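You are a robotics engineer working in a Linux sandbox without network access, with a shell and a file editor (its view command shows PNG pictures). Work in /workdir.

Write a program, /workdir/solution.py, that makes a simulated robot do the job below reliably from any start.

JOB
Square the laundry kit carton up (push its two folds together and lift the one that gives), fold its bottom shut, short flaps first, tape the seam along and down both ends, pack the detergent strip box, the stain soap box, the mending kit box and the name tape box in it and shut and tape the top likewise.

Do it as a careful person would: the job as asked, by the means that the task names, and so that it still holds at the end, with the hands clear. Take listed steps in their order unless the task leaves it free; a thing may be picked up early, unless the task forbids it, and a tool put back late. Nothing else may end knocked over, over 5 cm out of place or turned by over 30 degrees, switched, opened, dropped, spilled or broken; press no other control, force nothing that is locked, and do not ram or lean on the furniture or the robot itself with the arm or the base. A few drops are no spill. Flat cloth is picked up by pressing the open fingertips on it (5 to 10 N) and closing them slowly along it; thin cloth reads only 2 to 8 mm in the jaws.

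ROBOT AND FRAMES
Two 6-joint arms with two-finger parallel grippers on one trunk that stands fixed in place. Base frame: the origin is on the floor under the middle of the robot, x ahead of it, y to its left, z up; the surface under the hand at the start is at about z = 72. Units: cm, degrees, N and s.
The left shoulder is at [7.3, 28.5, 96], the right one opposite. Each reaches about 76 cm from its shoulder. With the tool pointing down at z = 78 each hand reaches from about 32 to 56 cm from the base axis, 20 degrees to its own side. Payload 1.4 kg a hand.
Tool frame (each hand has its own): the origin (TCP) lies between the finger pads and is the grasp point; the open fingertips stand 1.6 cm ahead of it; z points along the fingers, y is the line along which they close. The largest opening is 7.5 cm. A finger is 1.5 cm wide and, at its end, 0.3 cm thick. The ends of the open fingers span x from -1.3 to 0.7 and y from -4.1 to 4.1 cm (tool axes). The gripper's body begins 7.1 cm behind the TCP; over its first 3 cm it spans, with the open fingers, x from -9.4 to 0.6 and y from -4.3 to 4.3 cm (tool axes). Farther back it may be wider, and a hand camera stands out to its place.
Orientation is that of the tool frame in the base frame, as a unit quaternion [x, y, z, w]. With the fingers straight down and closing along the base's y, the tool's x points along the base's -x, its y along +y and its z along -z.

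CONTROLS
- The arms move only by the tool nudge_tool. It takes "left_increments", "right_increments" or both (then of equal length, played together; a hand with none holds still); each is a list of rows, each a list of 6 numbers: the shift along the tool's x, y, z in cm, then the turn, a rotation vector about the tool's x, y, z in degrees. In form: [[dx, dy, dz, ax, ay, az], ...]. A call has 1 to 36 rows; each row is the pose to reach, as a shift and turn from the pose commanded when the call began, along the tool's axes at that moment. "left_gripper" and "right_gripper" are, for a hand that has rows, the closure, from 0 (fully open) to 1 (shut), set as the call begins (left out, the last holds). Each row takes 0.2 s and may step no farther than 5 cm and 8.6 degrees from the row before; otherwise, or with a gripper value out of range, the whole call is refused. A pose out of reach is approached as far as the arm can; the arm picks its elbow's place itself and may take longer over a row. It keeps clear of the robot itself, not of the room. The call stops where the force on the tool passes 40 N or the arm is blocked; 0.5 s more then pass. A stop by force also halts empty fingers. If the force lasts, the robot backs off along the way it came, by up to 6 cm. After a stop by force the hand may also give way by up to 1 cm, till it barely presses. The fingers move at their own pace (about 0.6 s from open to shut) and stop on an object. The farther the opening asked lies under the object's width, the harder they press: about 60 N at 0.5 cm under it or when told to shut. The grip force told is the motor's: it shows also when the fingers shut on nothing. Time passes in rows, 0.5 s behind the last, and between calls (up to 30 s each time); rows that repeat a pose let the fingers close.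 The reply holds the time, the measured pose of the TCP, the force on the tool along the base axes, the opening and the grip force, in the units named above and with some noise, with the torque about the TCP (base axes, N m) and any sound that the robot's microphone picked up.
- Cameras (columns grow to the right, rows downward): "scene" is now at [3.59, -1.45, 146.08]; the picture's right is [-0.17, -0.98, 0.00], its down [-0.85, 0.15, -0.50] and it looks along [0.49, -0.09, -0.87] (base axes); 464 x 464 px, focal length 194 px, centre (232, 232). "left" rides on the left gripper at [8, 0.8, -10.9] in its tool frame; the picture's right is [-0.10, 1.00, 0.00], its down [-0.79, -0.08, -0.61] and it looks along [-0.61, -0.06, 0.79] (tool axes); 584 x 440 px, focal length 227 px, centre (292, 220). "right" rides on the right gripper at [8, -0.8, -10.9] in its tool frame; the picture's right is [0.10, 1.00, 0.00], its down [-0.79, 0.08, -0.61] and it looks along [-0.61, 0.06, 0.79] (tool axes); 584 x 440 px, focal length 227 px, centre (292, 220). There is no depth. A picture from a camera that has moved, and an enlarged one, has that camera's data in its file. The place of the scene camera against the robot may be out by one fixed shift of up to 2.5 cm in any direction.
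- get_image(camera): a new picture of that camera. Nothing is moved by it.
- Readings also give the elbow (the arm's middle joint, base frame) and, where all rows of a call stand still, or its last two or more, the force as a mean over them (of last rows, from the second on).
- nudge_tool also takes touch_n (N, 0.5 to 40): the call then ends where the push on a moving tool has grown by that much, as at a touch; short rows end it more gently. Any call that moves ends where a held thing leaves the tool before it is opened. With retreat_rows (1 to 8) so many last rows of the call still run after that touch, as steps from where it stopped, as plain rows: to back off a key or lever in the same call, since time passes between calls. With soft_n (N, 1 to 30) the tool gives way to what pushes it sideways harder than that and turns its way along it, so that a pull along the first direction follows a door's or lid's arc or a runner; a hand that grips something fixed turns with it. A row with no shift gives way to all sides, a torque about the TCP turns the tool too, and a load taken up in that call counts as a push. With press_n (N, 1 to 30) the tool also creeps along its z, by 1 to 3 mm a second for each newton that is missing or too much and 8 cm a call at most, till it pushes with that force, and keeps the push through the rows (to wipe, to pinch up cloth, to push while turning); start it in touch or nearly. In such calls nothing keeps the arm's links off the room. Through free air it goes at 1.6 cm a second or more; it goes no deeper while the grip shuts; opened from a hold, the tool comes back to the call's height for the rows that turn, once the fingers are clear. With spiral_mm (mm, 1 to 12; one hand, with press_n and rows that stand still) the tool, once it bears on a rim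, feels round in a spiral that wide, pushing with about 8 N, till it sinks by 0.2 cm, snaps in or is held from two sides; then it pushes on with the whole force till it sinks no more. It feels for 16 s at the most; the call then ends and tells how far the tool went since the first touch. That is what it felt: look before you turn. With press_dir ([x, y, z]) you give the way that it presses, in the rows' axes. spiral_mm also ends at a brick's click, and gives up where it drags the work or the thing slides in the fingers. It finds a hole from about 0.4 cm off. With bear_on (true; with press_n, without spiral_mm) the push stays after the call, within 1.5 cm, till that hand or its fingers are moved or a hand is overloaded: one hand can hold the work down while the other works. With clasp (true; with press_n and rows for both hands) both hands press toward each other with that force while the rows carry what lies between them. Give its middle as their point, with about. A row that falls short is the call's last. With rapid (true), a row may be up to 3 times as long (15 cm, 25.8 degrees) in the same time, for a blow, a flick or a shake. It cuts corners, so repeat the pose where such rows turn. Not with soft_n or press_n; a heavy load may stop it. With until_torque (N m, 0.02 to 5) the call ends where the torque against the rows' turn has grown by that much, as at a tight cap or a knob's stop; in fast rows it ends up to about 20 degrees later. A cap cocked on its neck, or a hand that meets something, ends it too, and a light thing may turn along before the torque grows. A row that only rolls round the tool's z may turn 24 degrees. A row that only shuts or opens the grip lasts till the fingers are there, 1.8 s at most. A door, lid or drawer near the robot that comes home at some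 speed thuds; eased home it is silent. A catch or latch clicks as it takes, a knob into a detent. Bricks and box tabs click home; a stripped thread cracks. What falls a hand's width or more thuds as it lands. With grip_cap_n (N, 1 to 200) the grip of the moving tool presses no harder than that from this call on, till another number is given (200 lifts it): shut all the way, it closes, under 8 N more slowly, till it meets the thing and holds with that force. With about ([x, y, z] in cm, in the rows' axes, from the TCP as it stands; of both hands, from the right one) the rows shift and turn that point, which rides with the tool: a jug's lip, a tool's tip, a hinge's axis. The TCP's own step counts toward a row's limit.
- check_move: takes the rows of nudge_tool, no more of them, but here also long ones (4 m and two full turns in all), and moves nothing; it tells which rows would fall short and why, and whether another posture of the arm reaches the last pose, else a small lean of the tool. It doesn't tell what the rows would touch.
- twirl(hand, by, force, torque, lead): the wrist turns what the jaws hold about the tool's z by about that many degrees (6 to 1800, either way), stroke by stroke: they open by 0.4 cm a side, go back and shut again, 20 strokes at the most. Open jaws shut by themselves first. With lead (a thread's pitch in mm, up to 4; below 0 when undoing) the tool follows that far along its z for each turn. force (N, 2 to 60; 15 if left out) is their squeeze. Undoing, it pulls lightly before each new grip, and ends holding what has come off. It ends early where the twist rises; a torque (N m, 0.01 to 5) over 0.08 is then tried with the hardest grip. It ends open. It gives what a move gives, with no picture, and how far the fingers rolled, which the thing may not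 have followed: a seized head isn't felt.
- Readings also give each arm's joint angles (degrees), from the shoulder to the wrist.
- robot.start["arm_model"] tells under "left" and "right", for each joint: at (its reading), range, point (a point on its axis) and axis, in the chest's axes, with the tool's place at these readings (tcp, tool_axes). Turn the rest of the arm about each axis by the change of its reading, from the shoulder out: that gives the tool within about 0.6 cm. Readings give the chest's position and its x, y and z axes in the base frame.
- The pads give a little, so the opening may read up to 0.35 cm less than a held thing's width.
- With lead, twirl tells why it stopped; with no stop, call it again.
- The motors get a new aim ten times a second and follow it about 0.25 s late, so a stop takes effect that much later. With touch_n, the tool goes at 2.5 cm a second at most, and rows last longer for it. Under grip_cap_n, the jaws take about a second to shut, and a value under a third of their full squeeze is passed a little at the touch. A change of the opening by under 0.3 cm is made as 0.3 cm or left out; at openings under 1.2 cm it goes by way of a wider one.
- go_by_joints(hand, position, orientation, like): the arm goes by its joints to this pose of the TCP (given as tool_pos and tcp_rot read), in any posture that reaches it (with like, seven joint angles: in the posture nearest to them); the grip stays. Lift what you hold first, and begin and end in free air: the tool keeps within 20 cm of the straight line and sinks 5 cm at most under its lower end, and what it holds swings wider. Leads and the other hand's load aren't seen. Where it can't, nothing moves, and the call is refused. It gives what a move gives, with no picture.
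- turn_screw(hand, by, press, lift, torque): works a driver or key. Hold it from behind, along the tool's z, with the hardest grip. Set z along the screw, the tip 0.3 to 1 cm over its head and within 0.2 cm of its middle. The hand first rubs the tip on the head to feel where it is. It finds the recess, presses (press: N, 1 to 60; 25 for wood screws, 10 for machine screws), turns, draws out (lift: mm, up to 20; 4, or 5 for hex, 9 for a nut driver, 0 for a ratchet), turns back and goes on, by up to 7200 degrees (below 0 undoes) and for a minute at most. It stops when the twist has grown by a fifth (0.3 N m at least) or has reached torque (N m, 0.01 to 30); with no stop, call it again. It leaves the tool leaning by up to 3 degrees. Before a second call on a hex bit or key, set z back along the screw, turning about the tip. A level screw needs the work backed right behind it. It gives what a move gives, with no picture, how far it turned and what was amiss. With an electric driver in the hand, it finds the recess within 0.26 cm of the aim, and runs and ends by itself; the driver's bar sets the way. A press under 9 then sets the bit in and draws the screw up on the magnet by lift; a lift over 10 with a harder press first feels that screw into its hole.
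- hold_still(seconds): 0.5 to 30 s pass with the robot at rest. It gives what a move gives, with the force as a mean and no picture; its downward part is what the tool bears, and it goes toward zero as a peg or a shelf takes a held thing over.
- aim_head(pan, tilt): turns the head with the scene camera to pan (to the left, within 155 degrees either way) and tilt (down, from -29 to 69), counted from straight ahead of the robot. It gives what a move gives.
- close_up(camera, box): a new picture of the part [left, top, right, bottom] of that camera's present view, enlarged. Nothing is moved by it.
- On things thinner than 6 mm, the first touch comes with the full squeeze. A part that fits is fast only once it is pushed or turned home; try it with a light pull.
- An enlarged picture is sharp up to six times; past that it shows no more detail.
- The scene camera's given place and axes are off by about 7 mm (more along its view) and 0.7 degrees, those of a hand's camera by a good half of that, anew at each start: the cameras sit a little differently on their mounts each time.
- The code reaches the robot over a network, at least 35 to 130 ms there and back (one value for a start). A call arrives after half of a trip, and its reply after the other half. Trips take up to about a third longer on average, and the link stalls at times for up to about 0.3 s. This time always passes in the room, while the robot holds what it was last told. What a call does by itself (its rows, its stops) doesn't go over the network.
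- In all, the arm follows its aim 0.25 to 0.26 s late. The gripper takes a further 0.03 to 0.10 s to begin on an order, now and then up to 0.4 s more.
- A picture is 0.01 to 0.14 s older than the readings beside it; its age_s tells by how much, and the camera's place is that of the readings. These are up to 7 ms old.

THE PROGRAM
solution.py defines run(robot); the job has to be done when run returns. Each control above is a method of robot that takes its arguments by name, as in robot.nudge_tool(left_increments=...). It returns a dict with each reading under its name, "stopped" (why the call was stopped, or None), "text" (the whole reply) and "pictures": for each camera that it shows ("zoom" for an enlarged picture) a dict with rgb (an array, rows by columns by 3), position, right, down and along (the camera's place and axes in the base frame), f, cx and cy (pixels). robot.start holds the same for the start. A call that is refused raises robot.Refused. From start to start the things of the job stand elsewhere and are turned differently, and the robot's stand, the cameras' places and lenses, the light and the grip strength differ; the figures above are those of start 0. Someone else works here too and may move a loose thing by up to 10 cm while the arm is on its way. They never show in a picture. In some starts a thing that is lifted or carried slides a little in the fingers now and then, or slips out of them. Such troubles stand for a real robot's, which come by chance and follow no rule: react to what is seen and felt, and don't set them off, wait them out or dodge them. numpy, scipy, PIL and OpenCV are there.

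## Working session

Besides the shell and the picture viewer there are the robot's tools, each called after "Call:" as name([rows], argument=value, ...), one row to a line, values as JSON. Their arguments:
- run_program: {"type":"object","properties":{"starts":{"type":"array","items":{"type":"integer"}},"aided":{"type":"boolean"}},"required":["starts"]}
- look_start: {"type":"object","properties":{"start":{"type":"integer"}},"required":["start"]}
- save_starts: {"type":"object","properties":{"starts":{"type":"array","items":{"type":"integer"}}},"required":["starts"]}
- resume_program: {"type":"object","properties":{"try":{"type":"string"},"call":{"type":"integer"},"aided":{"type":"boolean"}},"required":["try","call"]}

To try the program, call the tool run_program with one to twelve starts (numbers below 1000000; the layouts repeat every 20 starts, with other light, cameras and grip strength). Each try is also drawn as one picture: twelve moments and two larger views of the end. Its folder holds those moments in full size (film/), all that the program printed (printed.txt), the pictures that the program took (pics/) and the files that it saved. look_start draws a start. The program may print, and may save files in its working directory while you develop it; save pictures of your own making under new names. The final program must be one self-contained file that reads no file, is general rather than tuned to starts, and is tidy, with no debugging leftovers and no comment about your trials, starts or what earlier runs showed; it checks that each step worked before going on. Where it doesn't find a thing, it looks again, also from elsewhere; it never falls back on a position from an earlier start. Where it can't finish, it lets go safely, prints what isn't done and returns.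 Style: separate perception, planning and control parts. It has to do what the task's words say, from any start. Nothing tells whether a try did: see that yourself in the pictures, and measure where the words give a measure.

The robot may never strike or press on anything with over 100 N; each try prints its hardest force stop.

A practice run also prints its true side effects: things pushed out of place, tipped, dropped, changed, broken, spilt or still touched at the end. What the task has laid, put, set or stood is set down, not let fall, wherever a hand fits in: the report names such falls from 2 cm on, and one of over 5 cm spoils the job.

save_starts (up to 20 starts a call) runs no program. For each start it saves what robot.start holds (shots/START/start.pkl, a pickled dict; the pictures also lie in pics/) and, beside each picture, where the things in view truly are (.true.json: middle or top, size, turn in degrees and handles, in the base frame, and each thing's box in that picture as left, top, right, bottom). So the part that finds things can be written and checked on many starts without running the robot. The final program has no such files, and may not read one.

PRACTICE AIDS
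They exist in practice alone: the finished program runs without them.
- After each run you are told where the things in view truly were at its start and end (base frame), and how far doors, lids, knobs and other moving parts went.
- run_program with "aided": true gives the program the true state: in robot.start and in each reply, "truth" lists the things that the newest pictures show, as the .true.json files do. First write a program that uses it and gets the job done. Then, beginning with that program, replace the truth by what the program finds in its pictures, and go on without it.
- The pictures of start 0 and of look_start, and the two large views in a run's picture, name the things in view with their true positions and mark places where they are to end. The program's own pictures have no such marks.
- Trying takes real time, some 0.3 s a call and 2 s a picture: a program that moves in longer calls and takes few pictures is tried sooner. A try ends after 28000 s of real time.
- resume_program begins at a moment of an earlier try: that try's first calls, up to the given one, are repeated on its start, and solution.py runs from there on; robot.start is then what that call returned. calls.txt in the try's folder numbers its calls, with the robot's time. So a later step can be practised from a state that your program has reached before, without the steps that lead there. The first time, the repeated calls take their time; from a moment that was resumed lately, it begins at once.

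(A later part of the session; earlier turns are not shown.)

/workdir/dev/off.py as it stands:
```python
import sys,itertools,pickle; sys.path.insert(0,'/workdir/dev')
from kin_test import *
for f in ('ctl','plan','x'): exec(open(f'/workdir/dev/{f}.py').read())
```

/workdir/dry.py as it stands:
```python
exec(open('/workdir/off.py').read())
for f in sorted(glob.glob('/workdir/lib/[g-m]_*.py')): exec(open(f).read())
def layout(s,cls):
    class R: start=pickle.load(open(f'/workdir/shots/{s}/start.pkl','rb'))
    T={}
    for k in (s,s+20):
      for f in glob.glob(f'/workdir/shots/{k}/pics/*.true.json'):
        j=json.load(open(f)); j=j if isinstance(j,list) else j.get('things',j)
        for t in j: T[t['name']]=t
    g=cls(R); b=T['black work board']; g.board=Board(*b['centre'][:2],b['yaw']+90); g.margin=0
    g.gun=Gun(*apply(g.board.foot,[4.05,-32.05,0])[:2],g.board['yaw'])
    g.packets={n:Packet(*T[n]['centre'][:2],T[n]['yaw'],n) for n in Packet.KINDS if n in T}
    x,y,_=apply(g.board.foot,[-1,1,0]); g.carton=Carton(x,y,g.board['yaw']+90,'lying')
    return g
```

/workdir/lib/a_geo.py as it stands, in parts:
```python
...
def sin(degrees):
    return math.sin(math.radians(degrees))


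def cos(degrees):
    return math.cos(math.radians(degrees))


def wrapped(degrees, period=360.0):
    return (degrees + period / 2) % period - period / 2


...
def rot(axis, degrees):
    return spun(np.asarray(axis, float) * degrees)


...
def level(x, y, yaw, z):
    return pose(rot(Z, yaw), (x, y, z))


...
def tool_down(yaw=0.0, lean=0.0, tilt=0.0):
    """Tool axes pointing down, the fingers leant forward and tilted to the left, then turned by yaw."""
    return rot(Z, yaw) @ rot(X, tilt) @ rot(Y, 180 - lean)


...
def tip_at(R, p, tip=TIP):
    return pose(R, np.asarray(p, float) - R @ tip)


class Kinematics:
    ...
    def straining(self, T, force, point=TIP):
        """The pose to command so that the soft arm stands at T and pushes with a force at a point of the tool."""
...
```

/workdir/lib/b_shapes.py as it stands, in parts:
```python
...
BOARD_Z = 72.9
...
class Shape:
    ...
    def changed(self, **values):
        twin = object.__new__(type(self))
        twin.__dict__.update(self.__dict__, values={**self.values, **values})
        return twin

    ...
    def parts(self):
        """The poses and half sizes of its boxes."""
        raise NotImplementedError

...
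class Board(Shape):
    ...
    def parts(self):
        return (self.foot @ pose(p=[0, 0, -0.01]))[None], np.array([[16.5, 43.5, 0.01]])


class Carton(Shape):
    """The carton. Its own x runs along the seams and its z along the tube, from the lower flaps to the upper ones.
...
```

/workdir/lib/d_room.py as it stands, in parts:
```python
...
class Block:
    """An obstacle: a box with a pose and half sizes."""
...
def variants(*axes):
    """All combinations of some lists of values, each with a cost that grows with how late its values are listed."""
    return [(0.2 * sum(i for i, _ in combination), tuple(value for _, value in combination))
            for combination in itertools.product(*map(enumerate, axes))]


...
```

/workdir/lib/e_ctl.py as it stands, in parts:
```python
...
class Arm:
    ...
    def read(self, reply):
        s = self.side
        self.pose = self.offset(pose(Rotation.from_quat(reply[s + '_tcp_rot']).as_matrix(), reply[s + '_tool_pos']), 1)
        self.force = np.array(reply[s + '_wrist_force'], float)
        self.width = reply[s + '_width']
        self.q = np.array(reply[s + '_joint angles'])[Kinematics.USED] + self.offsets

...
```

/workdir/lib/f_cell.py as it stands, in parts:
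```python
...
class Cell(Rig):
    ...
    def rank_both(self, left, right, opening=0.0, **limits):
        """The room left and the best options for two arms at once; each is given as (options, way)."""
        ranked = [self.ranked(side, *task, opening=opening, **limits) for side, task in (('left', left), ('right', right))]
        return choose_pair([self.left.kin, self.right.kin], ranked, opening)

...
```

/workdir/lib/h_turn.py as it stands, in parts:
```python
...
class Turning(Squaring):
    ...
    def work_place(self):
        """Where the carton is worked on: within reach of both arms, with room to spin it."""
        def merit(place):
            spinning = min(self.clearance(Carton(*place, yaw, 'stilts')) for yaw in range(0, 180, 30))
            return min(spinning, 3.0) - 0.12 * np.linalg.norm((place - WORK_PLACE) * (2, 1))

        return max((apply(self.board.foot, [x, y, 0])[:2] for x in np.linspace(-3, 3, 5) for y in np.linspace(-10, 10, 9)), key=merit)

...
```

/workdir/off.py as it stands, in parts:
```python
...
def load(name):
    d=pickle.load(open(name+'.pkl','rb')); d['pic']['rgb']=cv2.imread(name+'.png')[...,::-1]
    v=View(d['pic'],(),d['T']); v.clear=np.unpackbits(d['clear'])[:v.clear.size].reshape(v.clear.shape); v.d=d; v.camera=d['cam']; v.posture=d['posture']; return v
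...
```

```bash
cd /workdir; python3 - <<'E'
import json,glob,numpy as np
for s in range(20):
    T={}
    for k in (s,s+20):
      for f in glob.glob(f'shots/{k}/pics/*.true.json'):
        j=json.load(open(f)); j=j if isinstance(j,list) else j.get('things',j)
        for t in j: T[t['name']]=t
    b=T['black work board']; a=np.radians(b['yaw']+90); x=np.array([np.cos(a),np.sin(a),0])
    print(s,[ (n.split('carton ')[1],round(float((np.array(t['centre'])-b['centre'])@x),1)) for n,t in T.items() if n.endswith('flap')][:3])
E
cat dev/fl.py; cat dev/tp.py; cat dev/y.py; cat dev/x.py
```

```text
0 [('left bottom flap', -9.5), ('front bottom flap', -9.9), ('back top flap', 7.9)]
1 [('back top flap', 7.9), ('front top flap', 7.9), ('left top flap', 7.5)]
2 [('left bottom flap', -9.4), ('front bottom flap', -9.8), ('back bottom flap', -9.9)]
3 [('back bottom flap', -9.9), ('front bottom flap', -9.8), ('back top flap', 7.9)]
4 [('left bottom flap', -9.4), ('front bottom flap', -9.8), ('back bottom flap', -9.9)]
5 [('left bottom flap', -9.5), ('front bottom flap', -9.8), ('back bottom flap', -9.8)]
6 [('back bottom flap', -9.9), ('back top flap', 7.9), ('front bottom flap', -9.8)]
7 [('front bottom flap', -9.9), ('left bottom flap', -9.5), ('back bottom flap', -9.9)]
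8 [('back bottom flap', -10.0), ('front bottom flap', -9.8), ('left bottom flap', -9.4)]
9 [('left bottom flap', -9.5), ('front bottom flap', -9.9), ('back bottom flap', -9.9)]
10 [('left bottom flap', -9.5), ('front bottom flap', -9.9), ('back top flap', 7.9)]
11 [('left bottom flap', -9.5), ('front bottom flap', -9.9), ('left top flap', 7.5)]
12 [('front bottom flap', -9.9), ('left bottom flap', -9.5), ('back bottom flap', -9.8)]
13 [('back top flap', 7.9), ('front top flap', 8.0), ('left top flap', 7.6)]
14 [('back bottom flap', -9.9), ('front bottom flap', -9.9), ('left bottom flap', -9.5)]
15 [('front bottom flap', -9.9), ('left bottom flap', -9.5), ('back bottom flap', -9.9)]
16 [('left bottom flap', -6.8), ('front bottom flap', -6.3), ('left top flap', 9.6)]
17 [('front bottom flap', -10.0), ('left bottom flap', -9.6), ('back bottom flap', -9.9)]
18 [('left bottom flap', -9.5), ('front bottom flap', -9.8), ('back bottom flap', -9.8)]
19 [('front bottom flap', -9.8), ('left bottom flap', -9.3), ('back bottom flap', -9.9)]

def spin_tube(g, goal):
    """Yaw the lying tube by pushing on two corners of its roof."""
    R=g.right; L=g.left
    C=true_carton(g); c=C[:2,3]; y0=yaw_of(C)
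    at=lambda a: pose(rot(Z,a),[*c,72.9])
    def lp(a,out=0,z=13.2): return tip_at(tool_down(-30+(a-y0)*.45,25),apply(at(a),[12.75+1.6+out,7,z]))
    def rp(a,out=0,z=13.2): return tip_at(tool_down(20+(a-y0)*.45,22),apply(at(a),[-12.75-1.4-out,-7,z]))
    g.travel(left=lp(y0,2,20),right=rp(y0,2,20),grip={'left':1,'right':1})
    g.move(left=[lp(y0,2),lp(y0)],right=[rp(y0,2),rp(y0)],speed=8); show(g,'touch')
    A=np.linspace(y0,goal,8)[1:]
    g.move(left=[lp(a) for a in A],right=[rp(a) for a in A],speed=8); show(g,'spun')
    g.move(left=[lp(goal,3),lp(goal,3,21)],right=[rp(goal,3),rp(goal,3,21)],speed=12)
    g.mark('spun')

def stand_up(g, W):
    R=g.right; L=g.left
    C=true_carton(g); y0=yaw_of(C); C=pose(rot(Z,y0),[*C[:2,3],72.9+7.85])
    G=roof_pinch(3,-35,1,0,2.5); G0=roof_pinch(3,-35,1,20,2.5)
    g.travel(left=pose(tool_down(-10,20),[30,35,100]),right=shifted(C@G0,-5*C[:3,0]+3*Z),grip={'right':0})
    g.move(right=shifted(C@G0,1.8*Z),speed=8)
    g.move(right=R.aim,grip={'right':1},hold=3); show(g,f'pinched {R.width}')
    y1=yaw_of(W)
    way=[]
    for a in (20,35,50,65,78,90):
        s=(a-20)/70; h=12.75*math.sin(math.radians(a))+7.85*math.cos(math.radians(a))+(1.0 if a<90 else 1.5)
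        way.append(pose(rot(Z,y0+(y1-y0)*s)@rot(Y,a),[*(C[:2,3]*(1-s)+W[:2,3]*s),72.9+h])@G)
    g.move(right=way[:3],speed=8,spin=25); show(g,'50')
    g.move(right=way[3:],speed=8,spin=25); show(g,'90')
    g.move(right=shifted(R.aim,-3*Z),speed=2,touch_n=4); show(g,'down')
    g.move(right=R.aim,grip={'right':0.3},hold=2)
    g.move(right=shifted(R.aim,6*Z)@pose(rot(Y,0))); show(g,'stood')
    g.mark('stood')

def standing(g):
    C=true_carton(g); a=C[:3,1]*np.sign(C[0,1])
    return pose(rot(Z,math.degrees(math.atan2(a[1],a[0]))),[*C[:2,3],72.9]), C[2,3]+5.05-72.9

def fold_short(g,S,H,hold=8):
    R=g.right; L=g.left
    def tip(k,phi,r,up=0):
        lean=np.interp(phi,[0,90,140],[42,27,24]); s,c=math.sin(math.radians(phi)),math.cos(math.radians(phi))
        Rm=tool_down(-72 if k>0 else 72,lean)
        return S@tip_at(Rm,[k*(11.15-r*s+.7*c),0,H-.4+r*c+.5*s+up])
    g.travel(left=tip(1,-22,6,5),right=tip(-1,-22,6,5),grip={'left':1,'right':1})
    P=[(-22,6),(0,5.5),(20,5.5),(45,5.5),(70,5.5),(90,5.5)]
    g.move(left=[tip(1,*p) for p in P[:4]],right=[tip(-1,*p) for p in P[:4]],speed=5); show(g,'45')
    g.move(left=[tip(1,*p) for p in P[4:]],right=[tip(-1,*p) for p in P[4:]],speed=5); show(g,'90')
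    P=[(110,5.5),(125,5.8),(140,6)]
    g.move(left=[tip(1,*p) for p in P],right=[tip(-1,*p) for p in P],speed=4); show(g,'140')
    g.take(g.call('hold_still',seconds=hold))
    P=[(115,5.8),(90,5.5),(80,5.5,5),(80,5.5,10)]
    g.move(left=[tip(1,*p) for p in P],right=[tip(-1,*p) for p in P],speed=8); show(g,'off')
    g.mark('short')

def fold_long(g,S,H,hold=8):
    R=g.right; L=g.left
    def tip(k,phi,r,up=0):
        s,c=math.sin(math.radians(phi)),math.cos(math.radians(phi))
        return S@tip_at(tool_down(-k*65,45),[0,k*(7.67-r*s+.8*c),H+r*c+.7*s+up])
    g.move(left=[tip(1,-25,6,7),tip(1,-25,6)],right=[tip(-1,-25,6,7),tip(-1,-25,6)])
    for P in ([(0,5.5),(20,5.5),(45,5.3)],[(70,5),(88,5)],[(100,5)],[(112,5)]):
        g.move(left=[tip(1,*p) for p in P],right=[tip(-1,*p) for p in P],speed=4,touch_n=25); show(g,str(P[-1]))
        if R.force[2]>15: break
    g.take(g.call('hold_still',seconds=hold)); show(g,'held')
    P=[(80,5),(50,5.5),(30,6,3)]
    g.move(left=[tip(1,*p) for p in P],right=[tip(-1,*p) for p in P],speed=6); show(g,'off')
    g.mark('long')

def crease_short(g,S,H,hold=20):
    park={1:S@pose(tool_down(-50,35),[0,20,30]),-1:S@pose(tool_down(40,35),[-3,-20,30])}
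    for k,side in ((-1,'right'),(1,'left')):
        def tip(phi,r,up=0):
            s,c=math.sin(math.radians(phi)),math.cos(math.radians(phi))
            return S@tip_at(tool_down(-12*k,24 if k>0 else 16),[k*(11.15-r*s+.7*c),0,H-.4+r*c+.5*s+up])
        if k<0: g.move(left=park[1],right=tip(70,5.5,5))
        else: g.move(left=tip(70,5.5,5))
        for P in ([(70,5.5),(90,5.5),(110,5.5)],[(125,5.8)],[(138,6)],[(150,6)]):
            stop=g.move(**{side:[tip(*p) for p in P]},speed=4,touch_n=12); show(g,str(P[-1]))
            if stop: break
        g.take(g.call('hold_still',seconds=hold))
        g.move(**{side:[tip(115,5.8),tip(90,5.5),tip(80,5.5,5),tip(80,5.5,9),park[k]]},speed=10); show(g,'off')
    g.mark('creased')

def push_short(g,S,H,first=0):
    h0=H-.4
    def tip(k,A,h,t,lean,f):
        arm=g.left if k>0 else g.right
        return arm.kin.straining(S@tip_at(tool_down(-80*k if k>0 else 80,lean),[k*A,k*t,h0+h]),S[:3,:3]@[k*f,0,0],TIP)
    def go(P,**k): return g.move(left=[tip(1,*p) for p in P],right=[tip(-1,*p) for p in P],**k)
    go([(6.4,7,1,30,0),(6.4,2.5,1,28,0),(6.4,0,2,25,0),(6.7,-2,3,22,1),(7.2,-3.6,3,19,2)],speed=5); show(g,'in')
    for p in ((8.2,-4.2,3.3,16,3),(8.9,-4.8,3.5,13,4),(9.3,-5.0,3.5,12,5)):
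        go([p],speed=4,hold=1); show(g,str(p)); print([apply(inv(S)@a.pose,TIP)-[0,0,h0] for a in (g.left,g.right)])
    g.take(g.call('hold_still',seconds=20)); show(g,'held')
    go([(7.4,-3.3,3,19,1),(7,0,2,25,0),(7,4,1,30,0),(7,11,3,40,0)],speed=8); show(g,'off')
    g.mark('short')
    return min(t['now'] for n,t in things(g).items() if n in ('c left bottom flap','c right bottom flap'))

def shut_long(g,S,H):
    def tip(k,t,h,lean,fd=0):
        arm=g.left if k>0 else g.right
        return arm.kin.straining(S@tip_at(tool_down(-k*80,lean),[0,k*t,H+h]),[0,0,-fd],TIP)
    def go(P,**k): return g.move(left=[tip(1,*p) for p in P],right=[tip(-1,*p) for p in P],**k)
    go([(12,11,36),(11.5,6.3,28)])
    for p in ((9.3,6.1,26),(8.3,5.7,26),(7.3,5.3,28),(6.0,4.9,32),(4.6,4.2,38),(3.4,2.8,44)):
        ok=g.servo(tip(1,*p),tip(-1,*p),tries=2,within=.6,level=True,speed=4); show(g,f'{p} {ok} {g.n}')
    if min(things(g)[f'c {n} bottom flap']['now'] for n in ('front','back'))<40: return False
    go([(2.9,.6,46,5)],speed=4); show(g,'90')
    go([(2.9,.3,46,12)],speed=4); show(g,'90')
    g.take(g.call('hold_still',seconds=20))
    go([(3.3,2.6,44),(5,6,44),(9,12,44)],speed=8); show(g,'off')
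    g.mark('long'); return True

def fetch_gun(g,B):
    T=B@pose(None,[3.55,-32.25,0])@HOLD
    g.travel(right=shifted(T,[0,0,12]),grip={'right':0.3})
    g.move(right=T,speed=6,hold=3)
    g.move(right=T,grip={'right':1},hold=4)
    g.move(right=shifted(T,[0,0,20]),speed=8,hold=1); print('gun',g.right.width)
    g.mark('gun')

def taper(g, hold=REV):
    R=g.right
    S,H=standing(g); S=S if S[1,0]<0 else S@pose(rot(Z,180))
    top=H+.18; d=-S[:3,0]
    RT=apply(inv(hold),ROLLER); GT=apply(inv(hold),[-1,-1,2.9])
    def P(a,z,th,fa=0,fz=0,t=0):
        T=gun_at(apply(S,[a,t,top+z]),d,th,hold)
        T=R.kin.straining(T,4.7*Z,GT)
        return R.kin.straining(T,S[:3,:3]@[fa,0,fz],RT)
    def st(tag):
        p=apply(inv(S)@R.pose,RT)-[0,0,top]; u=(inv(S)@R.pose@inv(hold))[:3,0]; C=true_carton(g)
        f,tq=wrist_push(R,RT,[(4.7*Z,GT)])
        T=things(g); fl=[round(T[n]['now']) for n in ('c front bottom flap','c back bottom flap') if n in T]
        print(f"{tag} n={g.n} roller {p} th={math.degrees(math.atan2(-u[2],u[0])):.0f} C{apply(inv(S),C[:3,3])[:2].round(1)} tip{math.degrees((S[:3,:3].T@C[:3,0])[0]):.0f} {fl if min(fl+[90])<88 else ''} f{(S[:3,:3].T@f).round(1)} {g.reply.get('heard','')}")
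    return S,H,top,P,st


def wrist_push(arm, point, loads=()):
    """The force that the tool exerts at a point, from how far the three soft wrist joints trail their command."""
    q, aim = arm.kin.solve(arm.pose), arm.kin.solve(arm.aim)
    _, points, axes = arm.kin.chain(q)
    lever = lambda p: np.cross(axes[3:], apply(arm.pose, p) - points[3:]) / 100
    torques = (aim - q)[3:] * arm.kin.STIFFNESS[3:] - sum(lever(p) @ f for f, p in loads)
    J = lever(point)
    return np.linalg.solve(J.T @ J + 0.03 ** 2 * np.eye(3), J.T @ torques), torques

GUN = np.array([[-17.5,-2.45,2.9,1.9],[-14,-2.45,2.9,1.9],[-10.5,-2.45,2.9,1.9],[-6,-3.5,1,2.2],[11,-6,1.5,1.6],[11,-6,4.3,1.6],[5,-4,1.2,2.5],[5,-4,4.3,2.0],[9.5,-3,2.9,2]]+
               [[3*math.cos(a),3*math.sin(a),2.9,3.4] for a in np.radians(range(0,360,60))])

SHUT = np.vstack([np.linspace([xa, ya * s, 1.6], [xb, yb * s, -7.1], 18) for s in (1, -1)
                  for xa, xb, ya, yb in ((0.7, 0.6, 0.3, 2.0), (-1.0, -9.4, 0.3, 2.8))])


def bulge(R, toward, height):
    """How far the shut fingers stand out beyond their tip, toward a wall that rises `height` above the tip."""
    p = (SHUT - TIP) @ R.T
    return float((p[p[:, 2] <= height] @ toward).max())


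def poke(R, p, toward, height=2.5, gap_=0.0):
    return tip_at(R, np.asarray(p) - Z * height - toward * (bulge(R, toward, height) + gap_))


def spin_standing(g, c1, az1):
    S, H = standing(g); az0 = math.degrees(math.atan2(S[1, 0], S[0, 0])); c0 = S[:2, 3]
    az0 += 180 * round((az1 - az0) / 180); sense = np.sign(az1 - az0)
    n = max((X, -X, Y, -Y), key=lambda v: (rot(Z, (az0 + az1) / 2) @ v)[1])
    half = np.array([11.33, 7.85, 0]); w = np.cross(Z, n) * sense
    def at(k, o, s, out=0, up=0):
        A = pose(rot(Z, az0 + (az1 - az0) * s), [*(c0 * (1 - s) + np.array(c1) * s), 72.9])
        R = tool_down(o[0] + o[1] * s, o[2])
        return shifted(poke(R, apply(A, k * (n * half + w * (half - 2.5)) + H * Z), -k * A[:3, :3] @ n, 3, out), up * Z)
    opts = lambda k: [(0.05 * abs(l - 40) + .02 * abs(y - 75), [at(k, (-k * y, dy, l), 0, 2, 9)] + [at(k, (-k * y, dy, l), s) for s in (0, .5, 1)] + [at(k, (-k * y, dy, l), 1, 3, 10)], (-k * y, dy, l)) for y in range(30, 101, 15) for dy in (-20, 0, 20) for l in (25, 40, 50)]
    sc, ol, orr = best_pair(g, opts(1), opts(-1)); print('plan', sc, ol, orr)
    hand = lambda k, *a: at(k, ol if k > 0 else orr, *a)
    g.move(left=hand(1, 0, 2, 9), right=hand(-1, 0, 2, 9), grip={'left': 1, 'right': 1})
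    g.move(left=[hand(1, 0, 2), hand(1, 0)], right=[hand(-1, 0, 2), hand(-1, 0)], speed=8); show(g, 'touch')
    A = np.linspace(0, 1, 7)[1:]
    g.move(left=[hand(1, s) for s in A], right=[hand(-1, s) for s in A], speed=7, hold=1); show(g, 'spin')
    g.move(left=[hand(1, 1, 3), hand(1, 1, 3, 10)], right=[hand(-1, 1, 3), hand(-1, 1, 3, 10)], speed=12); show(g, 'spun')
    g.mark('spun')


REV = pose(tool_down(180, -10), [-9, -2.45, 2.3])


def stage_gun(g, G, G1):
    N = pose(tool_down(0, 10), [-9, -2.45, 2.3])
    T = G @ N
    g.travel(right=shifted(T, [0, 0, 12]), grip={'right': 0.3})
    g.move(right=T, speed=6, hold=3)
    g.move(right=T, grip={'right': 1}, hold=4)
    way = [shifted(between(G, G1, s) @ N, 3.5 * Z) for s in np.linspace(0, 1, 8)]
    g.move(right=way + [shifted(G1 @ N, 1.5 * Z)], speed=10)
    g.move(right=shifted(G1 @ N, -1 * Z), speed=2, touch_n=4)
    g.move(right=g.right.aim, grip={'right': 0.3}, hold=3)
    g.move(right=shifted(g.right.aim, 14 * Z))
    print([t for t in g.reply['truth'] if 'gun' in t['name']])
    g.mark('staged')


def take_gun(g, G1):
    T = G1 @ REV
    g.travel(right=shifted(T, [0, 0, 12]), grip={'right': 0.3})
    g.move(right=T, speed=6, hold=3)
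    g.move(right=T, grip={'right': 1}, hold=4)
    g.move(right=shifted(T, [0, 0, 20]), speed=8, hold=1); print('gun', g.right.width, g.right.q)
    g.mark('gun')

HOLD = pose(tool_down(0, 25), [-9, -2.45, 2.3])
ROLLER = np.array([11, -6.0, 2.9])


def gun_at(p, d, theta, hold=HOLD):
    """Tool pose with the roller's middle at p, pulled along d, tilted by theta."""
    d = unit(d)
    c, s = math.cos(math.radians(theta)), math.sin(math.radians(theta))
    u, v = -d * c - Z * s, -d * s + Z * c
    R = np.column_stack([u, v, np.cross(u, v)])
    return pose(R, np.asarray(p, float) - R @ ROLLER) @ hold


CAM = {s: pose(np.column_stack([unit([-0.1 * k, 1, 0]), np.cross(unit([-.61, -.06 * k, .79]), unit([-0.1 * k, 1, 0])), unit([-.61, -.06 * k, .79])]), [8, .8 * k, -10.9]) for s, k in (('left', 1), ('right', -1))}


def look_pose(arm, eye, target, off=20):
    """Tool pose that puts the camera at eye with target `off` degrees above the picture's middle."""
    best = None
    a = unit(np.array(target, float) - eye)
    for r in range(0, 360, 10):
        x = rot(a, r) @ unit(np.cross(a, Z))
        C = np.column_stack([x, np.cross(a, x), a]) @ rot(X, -off)
        T = pose(C, eye) @ inv(CAM[arm.side])
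        u, _, vt = np.linalg.svd(T[:3, :3]); T[:3, :3] = u @ vt
        m = min(arm.kin.margin(T), 30) + 0.5 * min(T[2, 3] - 80, 10)
        if best is None or m > best[0]:
            best = m, T
    return best[1]


def true_carton(g):
    T = things(g)
    loc = {'front': [0, 0, -7.67], 'back': [0, 0, 7.67], 'left': [0, 11.15, 0], 'right': [0, -11.15, 0]}
    a, b = [], []
    for n, t in T.items():
        w = n.split()
        if n == 'c':
            a.append(loc['front']); b.append(t['centre'])
        elif w[0] == 'c' and w[-1] == 'wall':
            a.append(loc[w[1]]); b.append(t['centre'])
        elif w[0] == 'c' and w[-1] == 'flap':
            h = (5.05 if w[1] in ('front', 'back') else 4.65) * (1 if w[2] == 'top' else -1)
            a.append(np.add(loc[w[1]], [h, 0, 0])); b.append(t['pivot'])
    a, b = np.array(a, float), np.array(b, float)
    R = Rotation.align_vectors(b - b.mean(0), a - a.mean(0))[0].as_matrix()
    return pose(R, b.mean(0) - R @ a.mean(0))


def show(g, tag=''):
    C = true_carton(g)
    s = f'>> {tag} C{C[:3, 3].round(1)} ex{C[:3, 0].round(2)} ey{C[:3, 1].round(2)}'
    for n, t in sorted(things(g).items()):
        w = n.split()
        if 'now' in t and (n in ('c left wall', 'c right wall') or (w[-1] == 'flap' and abs(t['now']) > 1.5)):
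            s += f" {w[1][0].upper()}{w[2][0]}={t['now']:.0f}"
    print(s, 'FL', g.left.force, 'FR', g.right.force)


def clasp(side, s, pitch, squeeze=0.0):
    inward = Y * (-1 if side == 'left' else 1)
    z = inward * np.sin(np.radians(s)) + rot(Y, pitch) @ X * np.cos(np.radians(s))
    R = axes_zx(z, inward)
    return pose(R, -inward * (11.3 - squeeze) + 1.8 * Z - R @ [0.7, 0, 1.6])


np.set_printoptions(precision=2, suppress=True)


def roof_pinch(t, al, roll, bend=0, depth=2.0):
    p = np.array([-12.75 + depth, -t, 7.67]); n = Z
    z = rot(n, al) @ X; y = n * roll
    return turned(pose(np.column_stack([np.cross(y, z), y, z]), p), Y, bend, p)


def yaw_of(C):
    return math.degrees(math.atan2(-C[0, 1], C[1, 1]))
```

```bash
cd /workdir; tail -n 60 dev/e22.py dev/e23.py dev/e24.py dev/e25.py dev/e26.py | cut -c1-260; ls runs/062_start18 runs/060_start18; cat runs/062_start18/printed.txt | cut -c1-200 | tail -40
```

```text
==> dev/e22.py <==
def run(robot):
    g=Rig(robot); R=g.right; L=g.left; g.VERBOSE=False
    g.resume('051_start18',54)
    spin_standing(g,(41,-7),-35); spin_standing(g,(41,-13),-80)
    G=pose(rot(Z,-1),[39.8,-6.2,72.9])@pose(None,[3.55,-32.25,0])
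    G1=shifted(turned(G,Z,42,apply(G,[-3,0,0])),[0,-3,0])
    stage_gun(g,G,G1)
    S,H=standing(g); S=S if S[1,0]<0 else S@pose(rot(Z,180))
    hp=lambda z,f=0: L.kin.straining(S@tip_at(tool_down(5,45),[-6.5,0,H+z]),-f*Z,TIP)
    g.move(left=hp(9),grip={'left':0})
    g.move(left=[hp(2),hp(.5,8)],speed=4,hold=1); show(g,'8')
    g.move(left=hp(.5,18),speed=4,hold=1); show(g,'18')
    g.mark('held')
    take_gun(g,G1); show(g,'gun')

==> dev/e23.py <==
def run(robot):
    g=Rig(robot); R=g.right; L=g.left; g.VERBOSE=False
    g.resume('057_start18',76)
    S,H,top,P,st=taper(g)
    sh=lambda n,a: g.shot(n,at=apply(S,[a,0,top-2]),size=26)
    g.travel(right=P(19,5,80)); g.move(right=P(16,-5,84),hold=2); st('beside')
    g.mark('beside')
    g.move(right=P(12.6,-5,84,-2),speed=3,hold=2); st('touch'); sh('a0',12)
    g.move(right=P(12.6,-5,84,-5),speed=3,hold=2); st('press')
    g.move(right=P(12.6,-.5,80,-5,2),speed=3,hold=1); st('up')
    g.move(right=[P(12.2,.9,78,-4,-2),P(11,1.25,76,-3,-7),P(8,1.25,72,-2,-8)],speed=3,hold=1); st('top')
    g.move(right=P(2,1.25,64,-1.5,-8),speed=3,hold=1); st('mid'); sh('a1',8)
    g.mark('mid')
    g.move(left=[shifted(L.aim,4*Z),pose(tool_down(-30,35),[42,28,100])],speed=10); st('left off')
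    g.move(right=[P(-3,1.25,57,-1.5,-8),P(-9,1.25,50,-1.5,-8)],speed=3,hold=1); st('-9'); sh('a2',-10)
    g.mark('-9')
    for i,p in enumerate(((-11.5,1.25,48,-1.5,-5),(-13,.8,46,-1,-2),(-13.8,-1,45,0,-2),(-13.5,-4,44,0,-2),(-13.3,-7.5,44,0,-2))):
        g.move(right=P(*p),speed=3,hold=1); st(str(p))
        if i>1: sh(f'a{1+i}',-11)
        g.mark()

==> dev/e24.py <==
def hand_look(g,name,side,eye,at,size=22):
    arm=g.arms[side]; T=look_pose(arm,np.array(eye,float),at)
    g.travel(**{side:T},hold=2)
    c=g.picture(side); u=c.project(np.array(at,float)); h=c.f*size/2/np.linalg.norm(np.array(at)-c.T[:3,3])
    z=g.picture(side,[max(0,u[0]-h),max(0,u[1]-h),min(584,u[0]+h),min(440,u[1]+h)])
    cv2.imwrite(name+'.png',z.rgb[...,::-1])

def run(robot):
    g=Rig(robot); R=g.right; L=g.left; g.VERBOSE=False
    g.resume('058_start18',98)
    S,H,top,P,st=taper(g)
    sh=lambda n,a: g.shot(n,at=apply(S,[a,0,top-2]),size=26)
    sh('a0',6)
    for i,p in enumerate(((-13.3,-7.5,52,1,-2),(-13.3,-7.5,58,1,-2),(-13.6,-7.5,64,1,-2),(-14,-7.5,70,1,-2),(-14,-9,70,1,-2),(-19,-9,60))):
        g.move(right=P(*p),speed=3,spin=15,hold=1); st(str(p)); g.mark()
        if i in (1,3): sh(f'a{1+i//2}',-11)
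    g.move(right=[P(-19,5,60),P(20,10,80)],speed=10); sh('a3',-8)
    hand_look(g,'a4','left',apply(S,[-30,8,24]),apply(S,[-11,0,15]))
    g.mark('cut')

==> dev/e25.py <==
def run(robot):
    g=Rig(robot); R=g.right; L=g.left; g.VERBOSE=False
    g.resume('059_start18',113)
    S,H,top,P,st=taper(g)
    sh=lambda n,a: g.shot(n,at=apply(S,[a,0,top-2]),size=34)
    g.travel(left=pose(tool_down(-30,35),[42,32,100]))
    mv=lambda *p,**k: g.move(right=P(*p,**k),speed=4,hold=1)
    print('ramp of force')
    g.move(right=P(8,4,60),hold=1)
    for i,a in enumerate(range(8,1,-1)):
        mv(a,.3,60,0,-1.5-i); st(f'{a} {1.5+i}')
    mv(2,13,60); st('up')
    print('wall')
    g.move(right=[P(-16,8,45),P(-16,-.5,43)],hold=1)
    for p in ((-14,-.5,43),(-13,-.5,43),(-12,-.5,43),(-11,-.5,43),(-11,-2,43),(-11,-4,43),(-11,-6,43),(-16,-6,43)):
        mv(*p); st(str(p))
    g.move(right=[P(-19,8,60),P(24,10,80)]); st('away'); sh('a0',0)
    g.mark('done')

==> dev/e26.py <==
def keep(g,name,c):
    import pickle
    cv2.imwrite(name+'.png',c.rgb[...,::-1])
    pickle.dump(dict(T=c.T,f=c.f,centre=c.centre,truth=c.truth,left=g.left.pose,right=g.right.pose,ql=g.left.q,qr=g.right.q,al=g.left.aim,ar=g.right.aim),open(name+'.pkl','wb'))

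def run(robot):
    g=Rig(robot); g.VERBOSE=False; rng=np.random.default_rng(1)
    park={'left':pose(tool_down(35,25),[28,48,102]),'right':pose(tool_down(-35,25),[28,-52,102])}
    g.move(left=shifted(g.left.aim,[0,0,102-g.left.aim[2,3]]),right=shifted(g.right.aim,[0,0,102-g.right.aim[2,3]]))
    g.travel(**park,hold=2)
    c=g.picture('scene'); keep(g,'s',c)
    at=np.array([t for t in c.truth if t['name'].endswith('left wall')][0]['centre'])+[0,-3,0]
    for side in ('left','right'):
        arm=g.arms[side]; n=0
        while n<7:
            R=tool_down(rng.uniform(-100,100),rng.uniform(-10,45))@rot(X,rng.uniform(-15,15))
            C=(pose(R)@CAM[side]); d=C[:3,:3]@unit([0,-.45,1])
            if d[2]>-.5: continue
            T=pose(R,at+d*(rng.uniform(104,116)-at[2])/d[2]-C[:3,3])
            if room_left(arm.kin,T,7.5)<3.5 or T[2,3]<92 or T[0,3]>52 or abs(arm.kin.solve(T)[0]-(-35 if side=='left' else 15))>35: continue
            g.travel(**{side:T},hold=2); keep(g,f'{side[0]}{n}',g.picture(side)); n+=1
        g.travel(**{side:park[side]})
runs/060_start18:
a0.pkl
a0.png
calls.txt
film
film.png
log.pkl
pics
printed.txt
solution.py
state.pkl

runs/062_start18:
a0.pkl
a0.png
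calls.txt
film
film.png
log.pkl
pics
printed.txt
solution.py
state.pkl
ramp of force
8 1.5 n=116 roller [ 7.82 -0.35  0.09] th=61 C[-0.  0.] tip0  f[-0.1 -1.8  1.8] 
7 2.5 n=117 roller [ 6.81 -0.22  0.11] th=61 C[-0.  0.] tip0  f[-0.2 -1.8  0.8] 
6 3.5 n=118 roller [ 5.84 -0.22  0.11] th=61 C[-0.  0.] tip0  f[-0.7 -2.9  1.2] 
5 4.5 n=119 roller [ 5.   -0.15  0.07] th=61 C[-0.  0.] tip-0  f[-0.8 -3.4 -0.1] rip
4 5.5 n=120 roller [ 3.85 -0.14  0.06] th=62 C[-0.  0.] tip-0  f[-0.9 -3.6 -0.2] 
3 6.5 n=121 roller [ 3.01 -0.22  0.07] th=61 C[-0.  0.] tip-0  f[-1.2 -3.9 -1.1] rip
2 7.5 n=122 roller [ 1.85 -0.22  0.06] th=62 C[-0.  0.] tip-0  f[-1.3 -3.9 -0.9] rip
up n=123 roller [ 2.07  0.24 13.44] th=62 C[-0.  0.] tip-0  f[ 0.2 -2.4  2.3] snap
wall
(-14, -0.5, 43) n=125 roller [-13.98   0.07   0.61] th=44 C[-0.  0.] tip-0  f[-3.4 -2.   4.8] 
(-13, -0.5, 43) n=126 roller [-13.07   0.01   0.54] th=44 C[-0.  0.] tip-0  f[-3.2 -1.6  4.6] 
(-12, -0.5, 43) n=127 roller [-11.98  -0.04   0.54] th=44 C[-0.  0.] tip-0  f[-3.2 -1.6  4.5] 
(-11, -0.5, 43) n=128 roller [-11.01  -0.01   0.45] th=44 C[-0.  0.] tip-0  f[-2.4 -1.5  3.4] 
(-11, -2, 43) n=129 roller [-11.43   0.36  -0.81] th=45 C[ 0.2 -0.1] tip-0  f[-1.3 -1.7  2. ] 
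(-11, -4, 43) n=130 roller [-11.35   0.28  -2.79] th=44 C[ 0.3 -0.1] tip-0  f[-2.1 -2.   3. ] 
(-11, -6, 43) n=131 roller [-11.46   0.24  -4.78] th=44 C[ 0.3 -0.1] tip-0  f[-2.5 -2.4  3.7] 
(-16, -6, 43) n=132 roller [-16.3    0.53  -4.56] th=44 C[ 0.3 -0.1] tip-0  f[-0.9 -2.2  0.4] 
away n=133 roller [24.04 -0.23  9.41] th=81 C[ 0.3 -0.1] tip-0  f[ 0.9 -2.  -1.1] 
== MARK done 135
```

View /workdir/runs/080_start21/film.png

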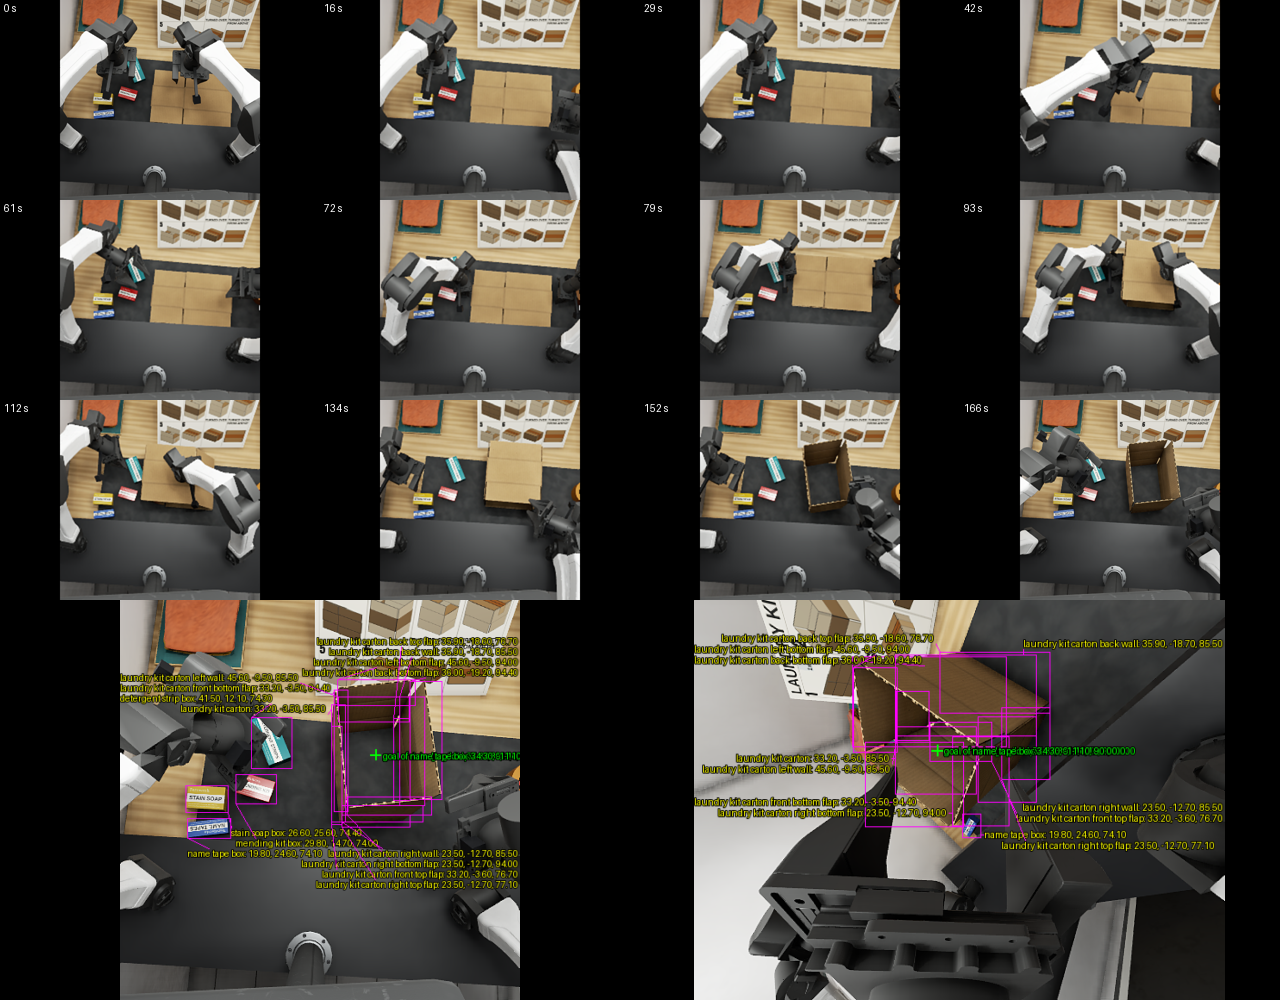

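```bash
cd /workdir; cat > lib/i_flaps.py <<'E'


class Folding(Turning):
    """Folding the upper flaps of the standing carton shut, each hand from its own side of the seam."""
    # A fingertip's ways: how far out from the middle and how high over the rim, the tool's lean and the push in N.
    SHORT = ((14.0, 9.5, 36, 0), (13.8, 5.0, 36, 0), (11.8, 5.0, 35, 0), (9.9, 4.9, 33, 1), (7.9, 3.8, 30, 1), (6.6, 1.9, 27, 1),
             (6.3, 0.0, 25, 0), (6.6, -2.0, 22, -1), (7.3, -3.4, 18, -2), (8.3, -4.1, 15, -3), (9.0, -4.5, 13, -4), (9.5, -4.7, 12, -5))
    LONG = ((12.0, 11.0, 34, 0), (11.5, 6.3, 28, 0), (8.8, 5.9, 26, 1), (7.3, 5.3, 28, 3), (6.0, 4.9, 32, 3), (4.6, 4.2, 38, 2),
            (3.4, 2.8, 44, 1), (2.9, 0.6, 46, 0))

    def seam(self):
        """A frame in the middle of the carton's rim, x along the seam and away from the robot."""
        return level(self.carton['x'], self.carton['y'], wrapped(self.carton['yaw'], 180), BOARD_Z + self.carton.rim)

    def short_way(self, arm, end):
        """The poses of one hand as it folds the short flap at one end, by the choices of its turn and tilt."""
        S = self.seam()

        def at(yaw, tilt, out, height, lean, push=0.0, down=0.0):
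            R = rot(Y, -tilt * end) @ tool_down(-arm.way * yaw, lean)
            T = S @ tip_at(R, [end * out, arm.way * np.interp(height, (-3.5, 2), (2.8, 0.5)), height - 0.4])
            return arm.kin.straining(T, -push * end * S[:3, 0] - down * Z)

        return at

    def long_way(self, arm):
        """The poses of one hand as it folds the long flap on its side, by the choices of its turn and its place."""
        S = self.seam()

        def at(yaw, along, out, height, lean, push=0.0, down=0.0):
            T = S @ tip_at(tool_down(-arm.way * yaw, lean), [along, arm.way * out, height])
            return arm.kin.straining(T, -push * arm.way * S[:3, 1] - down * Z)

        return at

    def plan_shorts(self, end):
        """The room left and both hands' choices if the left one takes the short flap at that end."""
        T, half = self.carton.changed(**{'long+': -12, 'long-': -12}).parts()
        tasks = []
        for arm in self.arms.values():
            at = self.short_way(arm, end * arm.way)
            tasks.append((variants((85, 72, 98, 60), (0, 7, -7)), lambda *c, at=at: [at(*c, *step[:3]) for step in self.SHORT]))
        return self.rank_both(*tasks, but=[self.carton], touch=[Block(T[i], half[i]) for i in (5, 7)])

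    def plan_longs(self):
        tasks = []
        for arm in self.arms.values():
            at = self.long_way(arm)
            tasks.append((variants((80, 65, 95, 50), (0, -2, 2)), lambda *c, at=at: [at(*c, *step[:3]) for step in self.LONG]))
        return self.rank_both(*tasks, but=[self.carton])
E
cat > t.py <<'E'
exec(open('dry.py').read())
for s in (17,1,4):
  g=layout(s,Folding); p=g.work_place(); print(s,p)
  for st in ('stilts','upright'):
    for az in (20,10,-10,-25,-35,-45,-60):
        g.carton=Carton(*p,az,st)
        f=lambda r:f'{r[0]:.1f} {r[1]} {r[2]}'
        print(' ',st,az,'|',f(g.plan_shorts(1)),'|',f(g.plan_shorts(-1)),'|',f(g.plan_longs()))
E
python3 t.py
```

```text
17 [36.39 -7.97]
  stilts 20 | 1.2 (85, 0) (85, 0) | 0.9 (85, 0) (72, 7) | 2.7 (80, 2) (50, -2)
  stilts 10 | 1.1 (85, 7) (85, 0) | 1.1 (85, 0) (85, 7) | 2.9 (80, 2) (65, -2)
  stilts -10 | -99.0 (85, 0) (85, 0) | 1.2 (85, 0) (85, 0) | 2.9 (65, -2) (80, 2)
  stilts -25 | -99.0 (85, 0) (85, 0) | 1.2 (85, 0) (85, 0) | 2.9 (65, -2) (80, 2)
  stilts -35 | -99.0 (85, 0) (85, 0) | 1.2 (85, 0) (85, 0) | 2.7 (50, -2) (80, 2)
  stilts -45 | -99.0 (85, 0) (85, 0) | 1.2 (85, 0) (85, 0) | 1.1 (50, -2) (80, 0)
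  stilts -60 | -99.0 (85, 0) (85, 0) | 1.2 (60, 0) (85, 0) | -99.0 (80, 0) (95, 0)
  upright 20 | 1.2 (85, 0) (85, 0) | 1.1 (85, 0) (85, 7) | 2.9 (80, 2) (65, -2)
  upright 10 | 1.2 (85, 0) (85, 0) | 1.2 (85, 0) (85, 0) | 2.9 (80, 2) (65, -2)
  upright -10 | 0.9 (72, 7) (85, 0) | 1.2 (85, 0) (85, 0) | 2.9 (80, 2) (65, -2)
  upright -25 | 0.3 (60, 7) (85, 0) | 1.2 (85, 0) (85, 0) | 2.9 (65, -2) (80, 2)
  upright -35 | -99.0 (85, 0) (85, 0) | 1.2 (85, 0) (85, 0) | 2.9 (65, -2) (80, 2)
  upright -45 | -99.0 (85, 0) (85, 7) | 1.2 (85, 0) (85, 0) | 2.7 (50, -2) (80, 2)
  upright -60 | -99.0 (85, 0) (85, 7) | 1.2 (72, 0) (85, 0) | 0.1 (50, -2) (95, 2)
1 [33.66 -8.51]
  stilts 20 | 1.2 (85, 0) (85, 0) | 1.1 (85, 0) (85, 7) | 2.7 (80, 2) (50, -2)
  stilts 10 | 1.2 (85, 0) (85, 0) | 1.1 (85, 0) (85, 7) | 2.9 (80, 2) (65, -2)
  stilts -10 | 0.3 (60, 7) (85, 0) | 1.2 (85, 0) (85, 0) | 2.9 (80, 2) (65, -2)
  stilts -25 | -99.0 (85, 0) (85, 0) | 1.2 (85, 0) (85, 0) | 2.9 (65, -2) (80, 2)
  stilts -35 | -99.0 (85, 0) (85, 0) | 1.2 (85, 0) (85, 0) | 2.7 (50, -2) (80, 2)
  stilts -45 | -99.0 (85, 0) (85, 0) | 1.2 (85, 0) (85, 0) | 2.0 (50, -2) (95, 0)
  stilts -60 | -99.0 (85, 0) (85, 0) | 1.2 (60, 0) (85, 0) | -99.0 (80, 0) (95, 2)
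  upright 20 | 1.2 (85, 0) (85, 0) | 1.2 (85, 7) (85, 0) | 2.9 (80, 2) (65, -2)
  upright 10 | 1.2 (85, 0) (85, 0) | 1.2 (85, 0) (85, 0) | 2.9 (80, 2) (65, -2)
  upright -10 | 1.1 (85, 7) (85, 0) | 1.2 (85, 0) (85, 0) | 2.9 (65, -2) (80, 2)
  upright -25 | -0.4 (60, 7) (85, 7) | 1.2 (85, 0) (85, 0) | 2.9 (65, -2) (80, 2)
  upright -35 | -0.2 (60, 7) (98, 0) | 1.2 (85, 0) (85, 0) | 3.0 (65, -2) (95, 2)
  upright -45 | -99.0 (85, 0) (98, 7) | 1.2 (85, 0) (85, 0) | 3.0 (65, -2) (95, 2)
  upright -60 | -99.0 (85, 0) (98, 7) | 1.2 (85, 0) (85, 0) | 0.5 (50, -2) (95, 2)
4 [37.28 -9.67]
  stilts 20 | 1.1 (85, 7) (85, 0) | 0.9 (85, 0) (72, 7) | 2.8 (95, 2) (50, -2)
  stilts 10 | 0.9 (72, 7) (85, 0) | 1.1 (85, 0) (85, 7) | 2.8 (95, 2) (50, -2)
  stilts -10 | -99.0 (85, 0) (85, 0) | 1.2 (85, 0) (85, 0) | 2.9 (65, -2) (80, 2)
  stilts -25 | -99.0 (85, 0) (85, 0) | 1.2 (85, 0) (85, 0) | 2.9 (65, -2) (80, 2)
  stilts -35 | -99.0 (85, 0) (85, 0) | 1.2 (85, 0) (85, 0) | 2.7 (50, -2) (80, 2)
  stilts -45 | -99.0 (85, 0) (85, 0) | 1.2 (72, 0) (85, 0) | 0.1 (50, -2) (80, 0)
  stilts -60 | -99.0 (85, 0) (85, 0) | 1.2 (60, 0) (85, 0) | -99.0 (80, 0) (80, 2)
  upright 20 | 1.2 (85, 0) (85, 0) | 1.1 (85, 0) (85, 7) | 2.9 (80, 2) (65, -2)
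  upright 10 | 1.2 (85, 0) (85, 0) | 1.2 (85, 0) (85, 0) | 3.0 (95, 2) (65, -2)
  upright -10 | 0.3 (60, 7) (85, 0) | 1.2 (85, 0) (85, 0) | 2.9 (80, 2) (65, -2)
  upright -25 | -99.0 (85, 0) (85, 0) | 1.2 (85, 0) (85, 0) | 2.9 (65, -2) (80, 2)
  upright -35 | -99.0 (85, 0) (85, 0) | 1.2 (85, 0) (85, 0) | 2.9 (65, -2) (80, 2)
  upright -45 | -99.0 (85, 0) (85, 0) | 1.2 (85, 0) (85, 0) | 2.7 (50, -2) (80, 2)
  upright -60 | -99.0 (85, 0) (85, 0) | 1.2 (72, 0) (85, 0) | -99.0 (80, 0) (95, 2)
```

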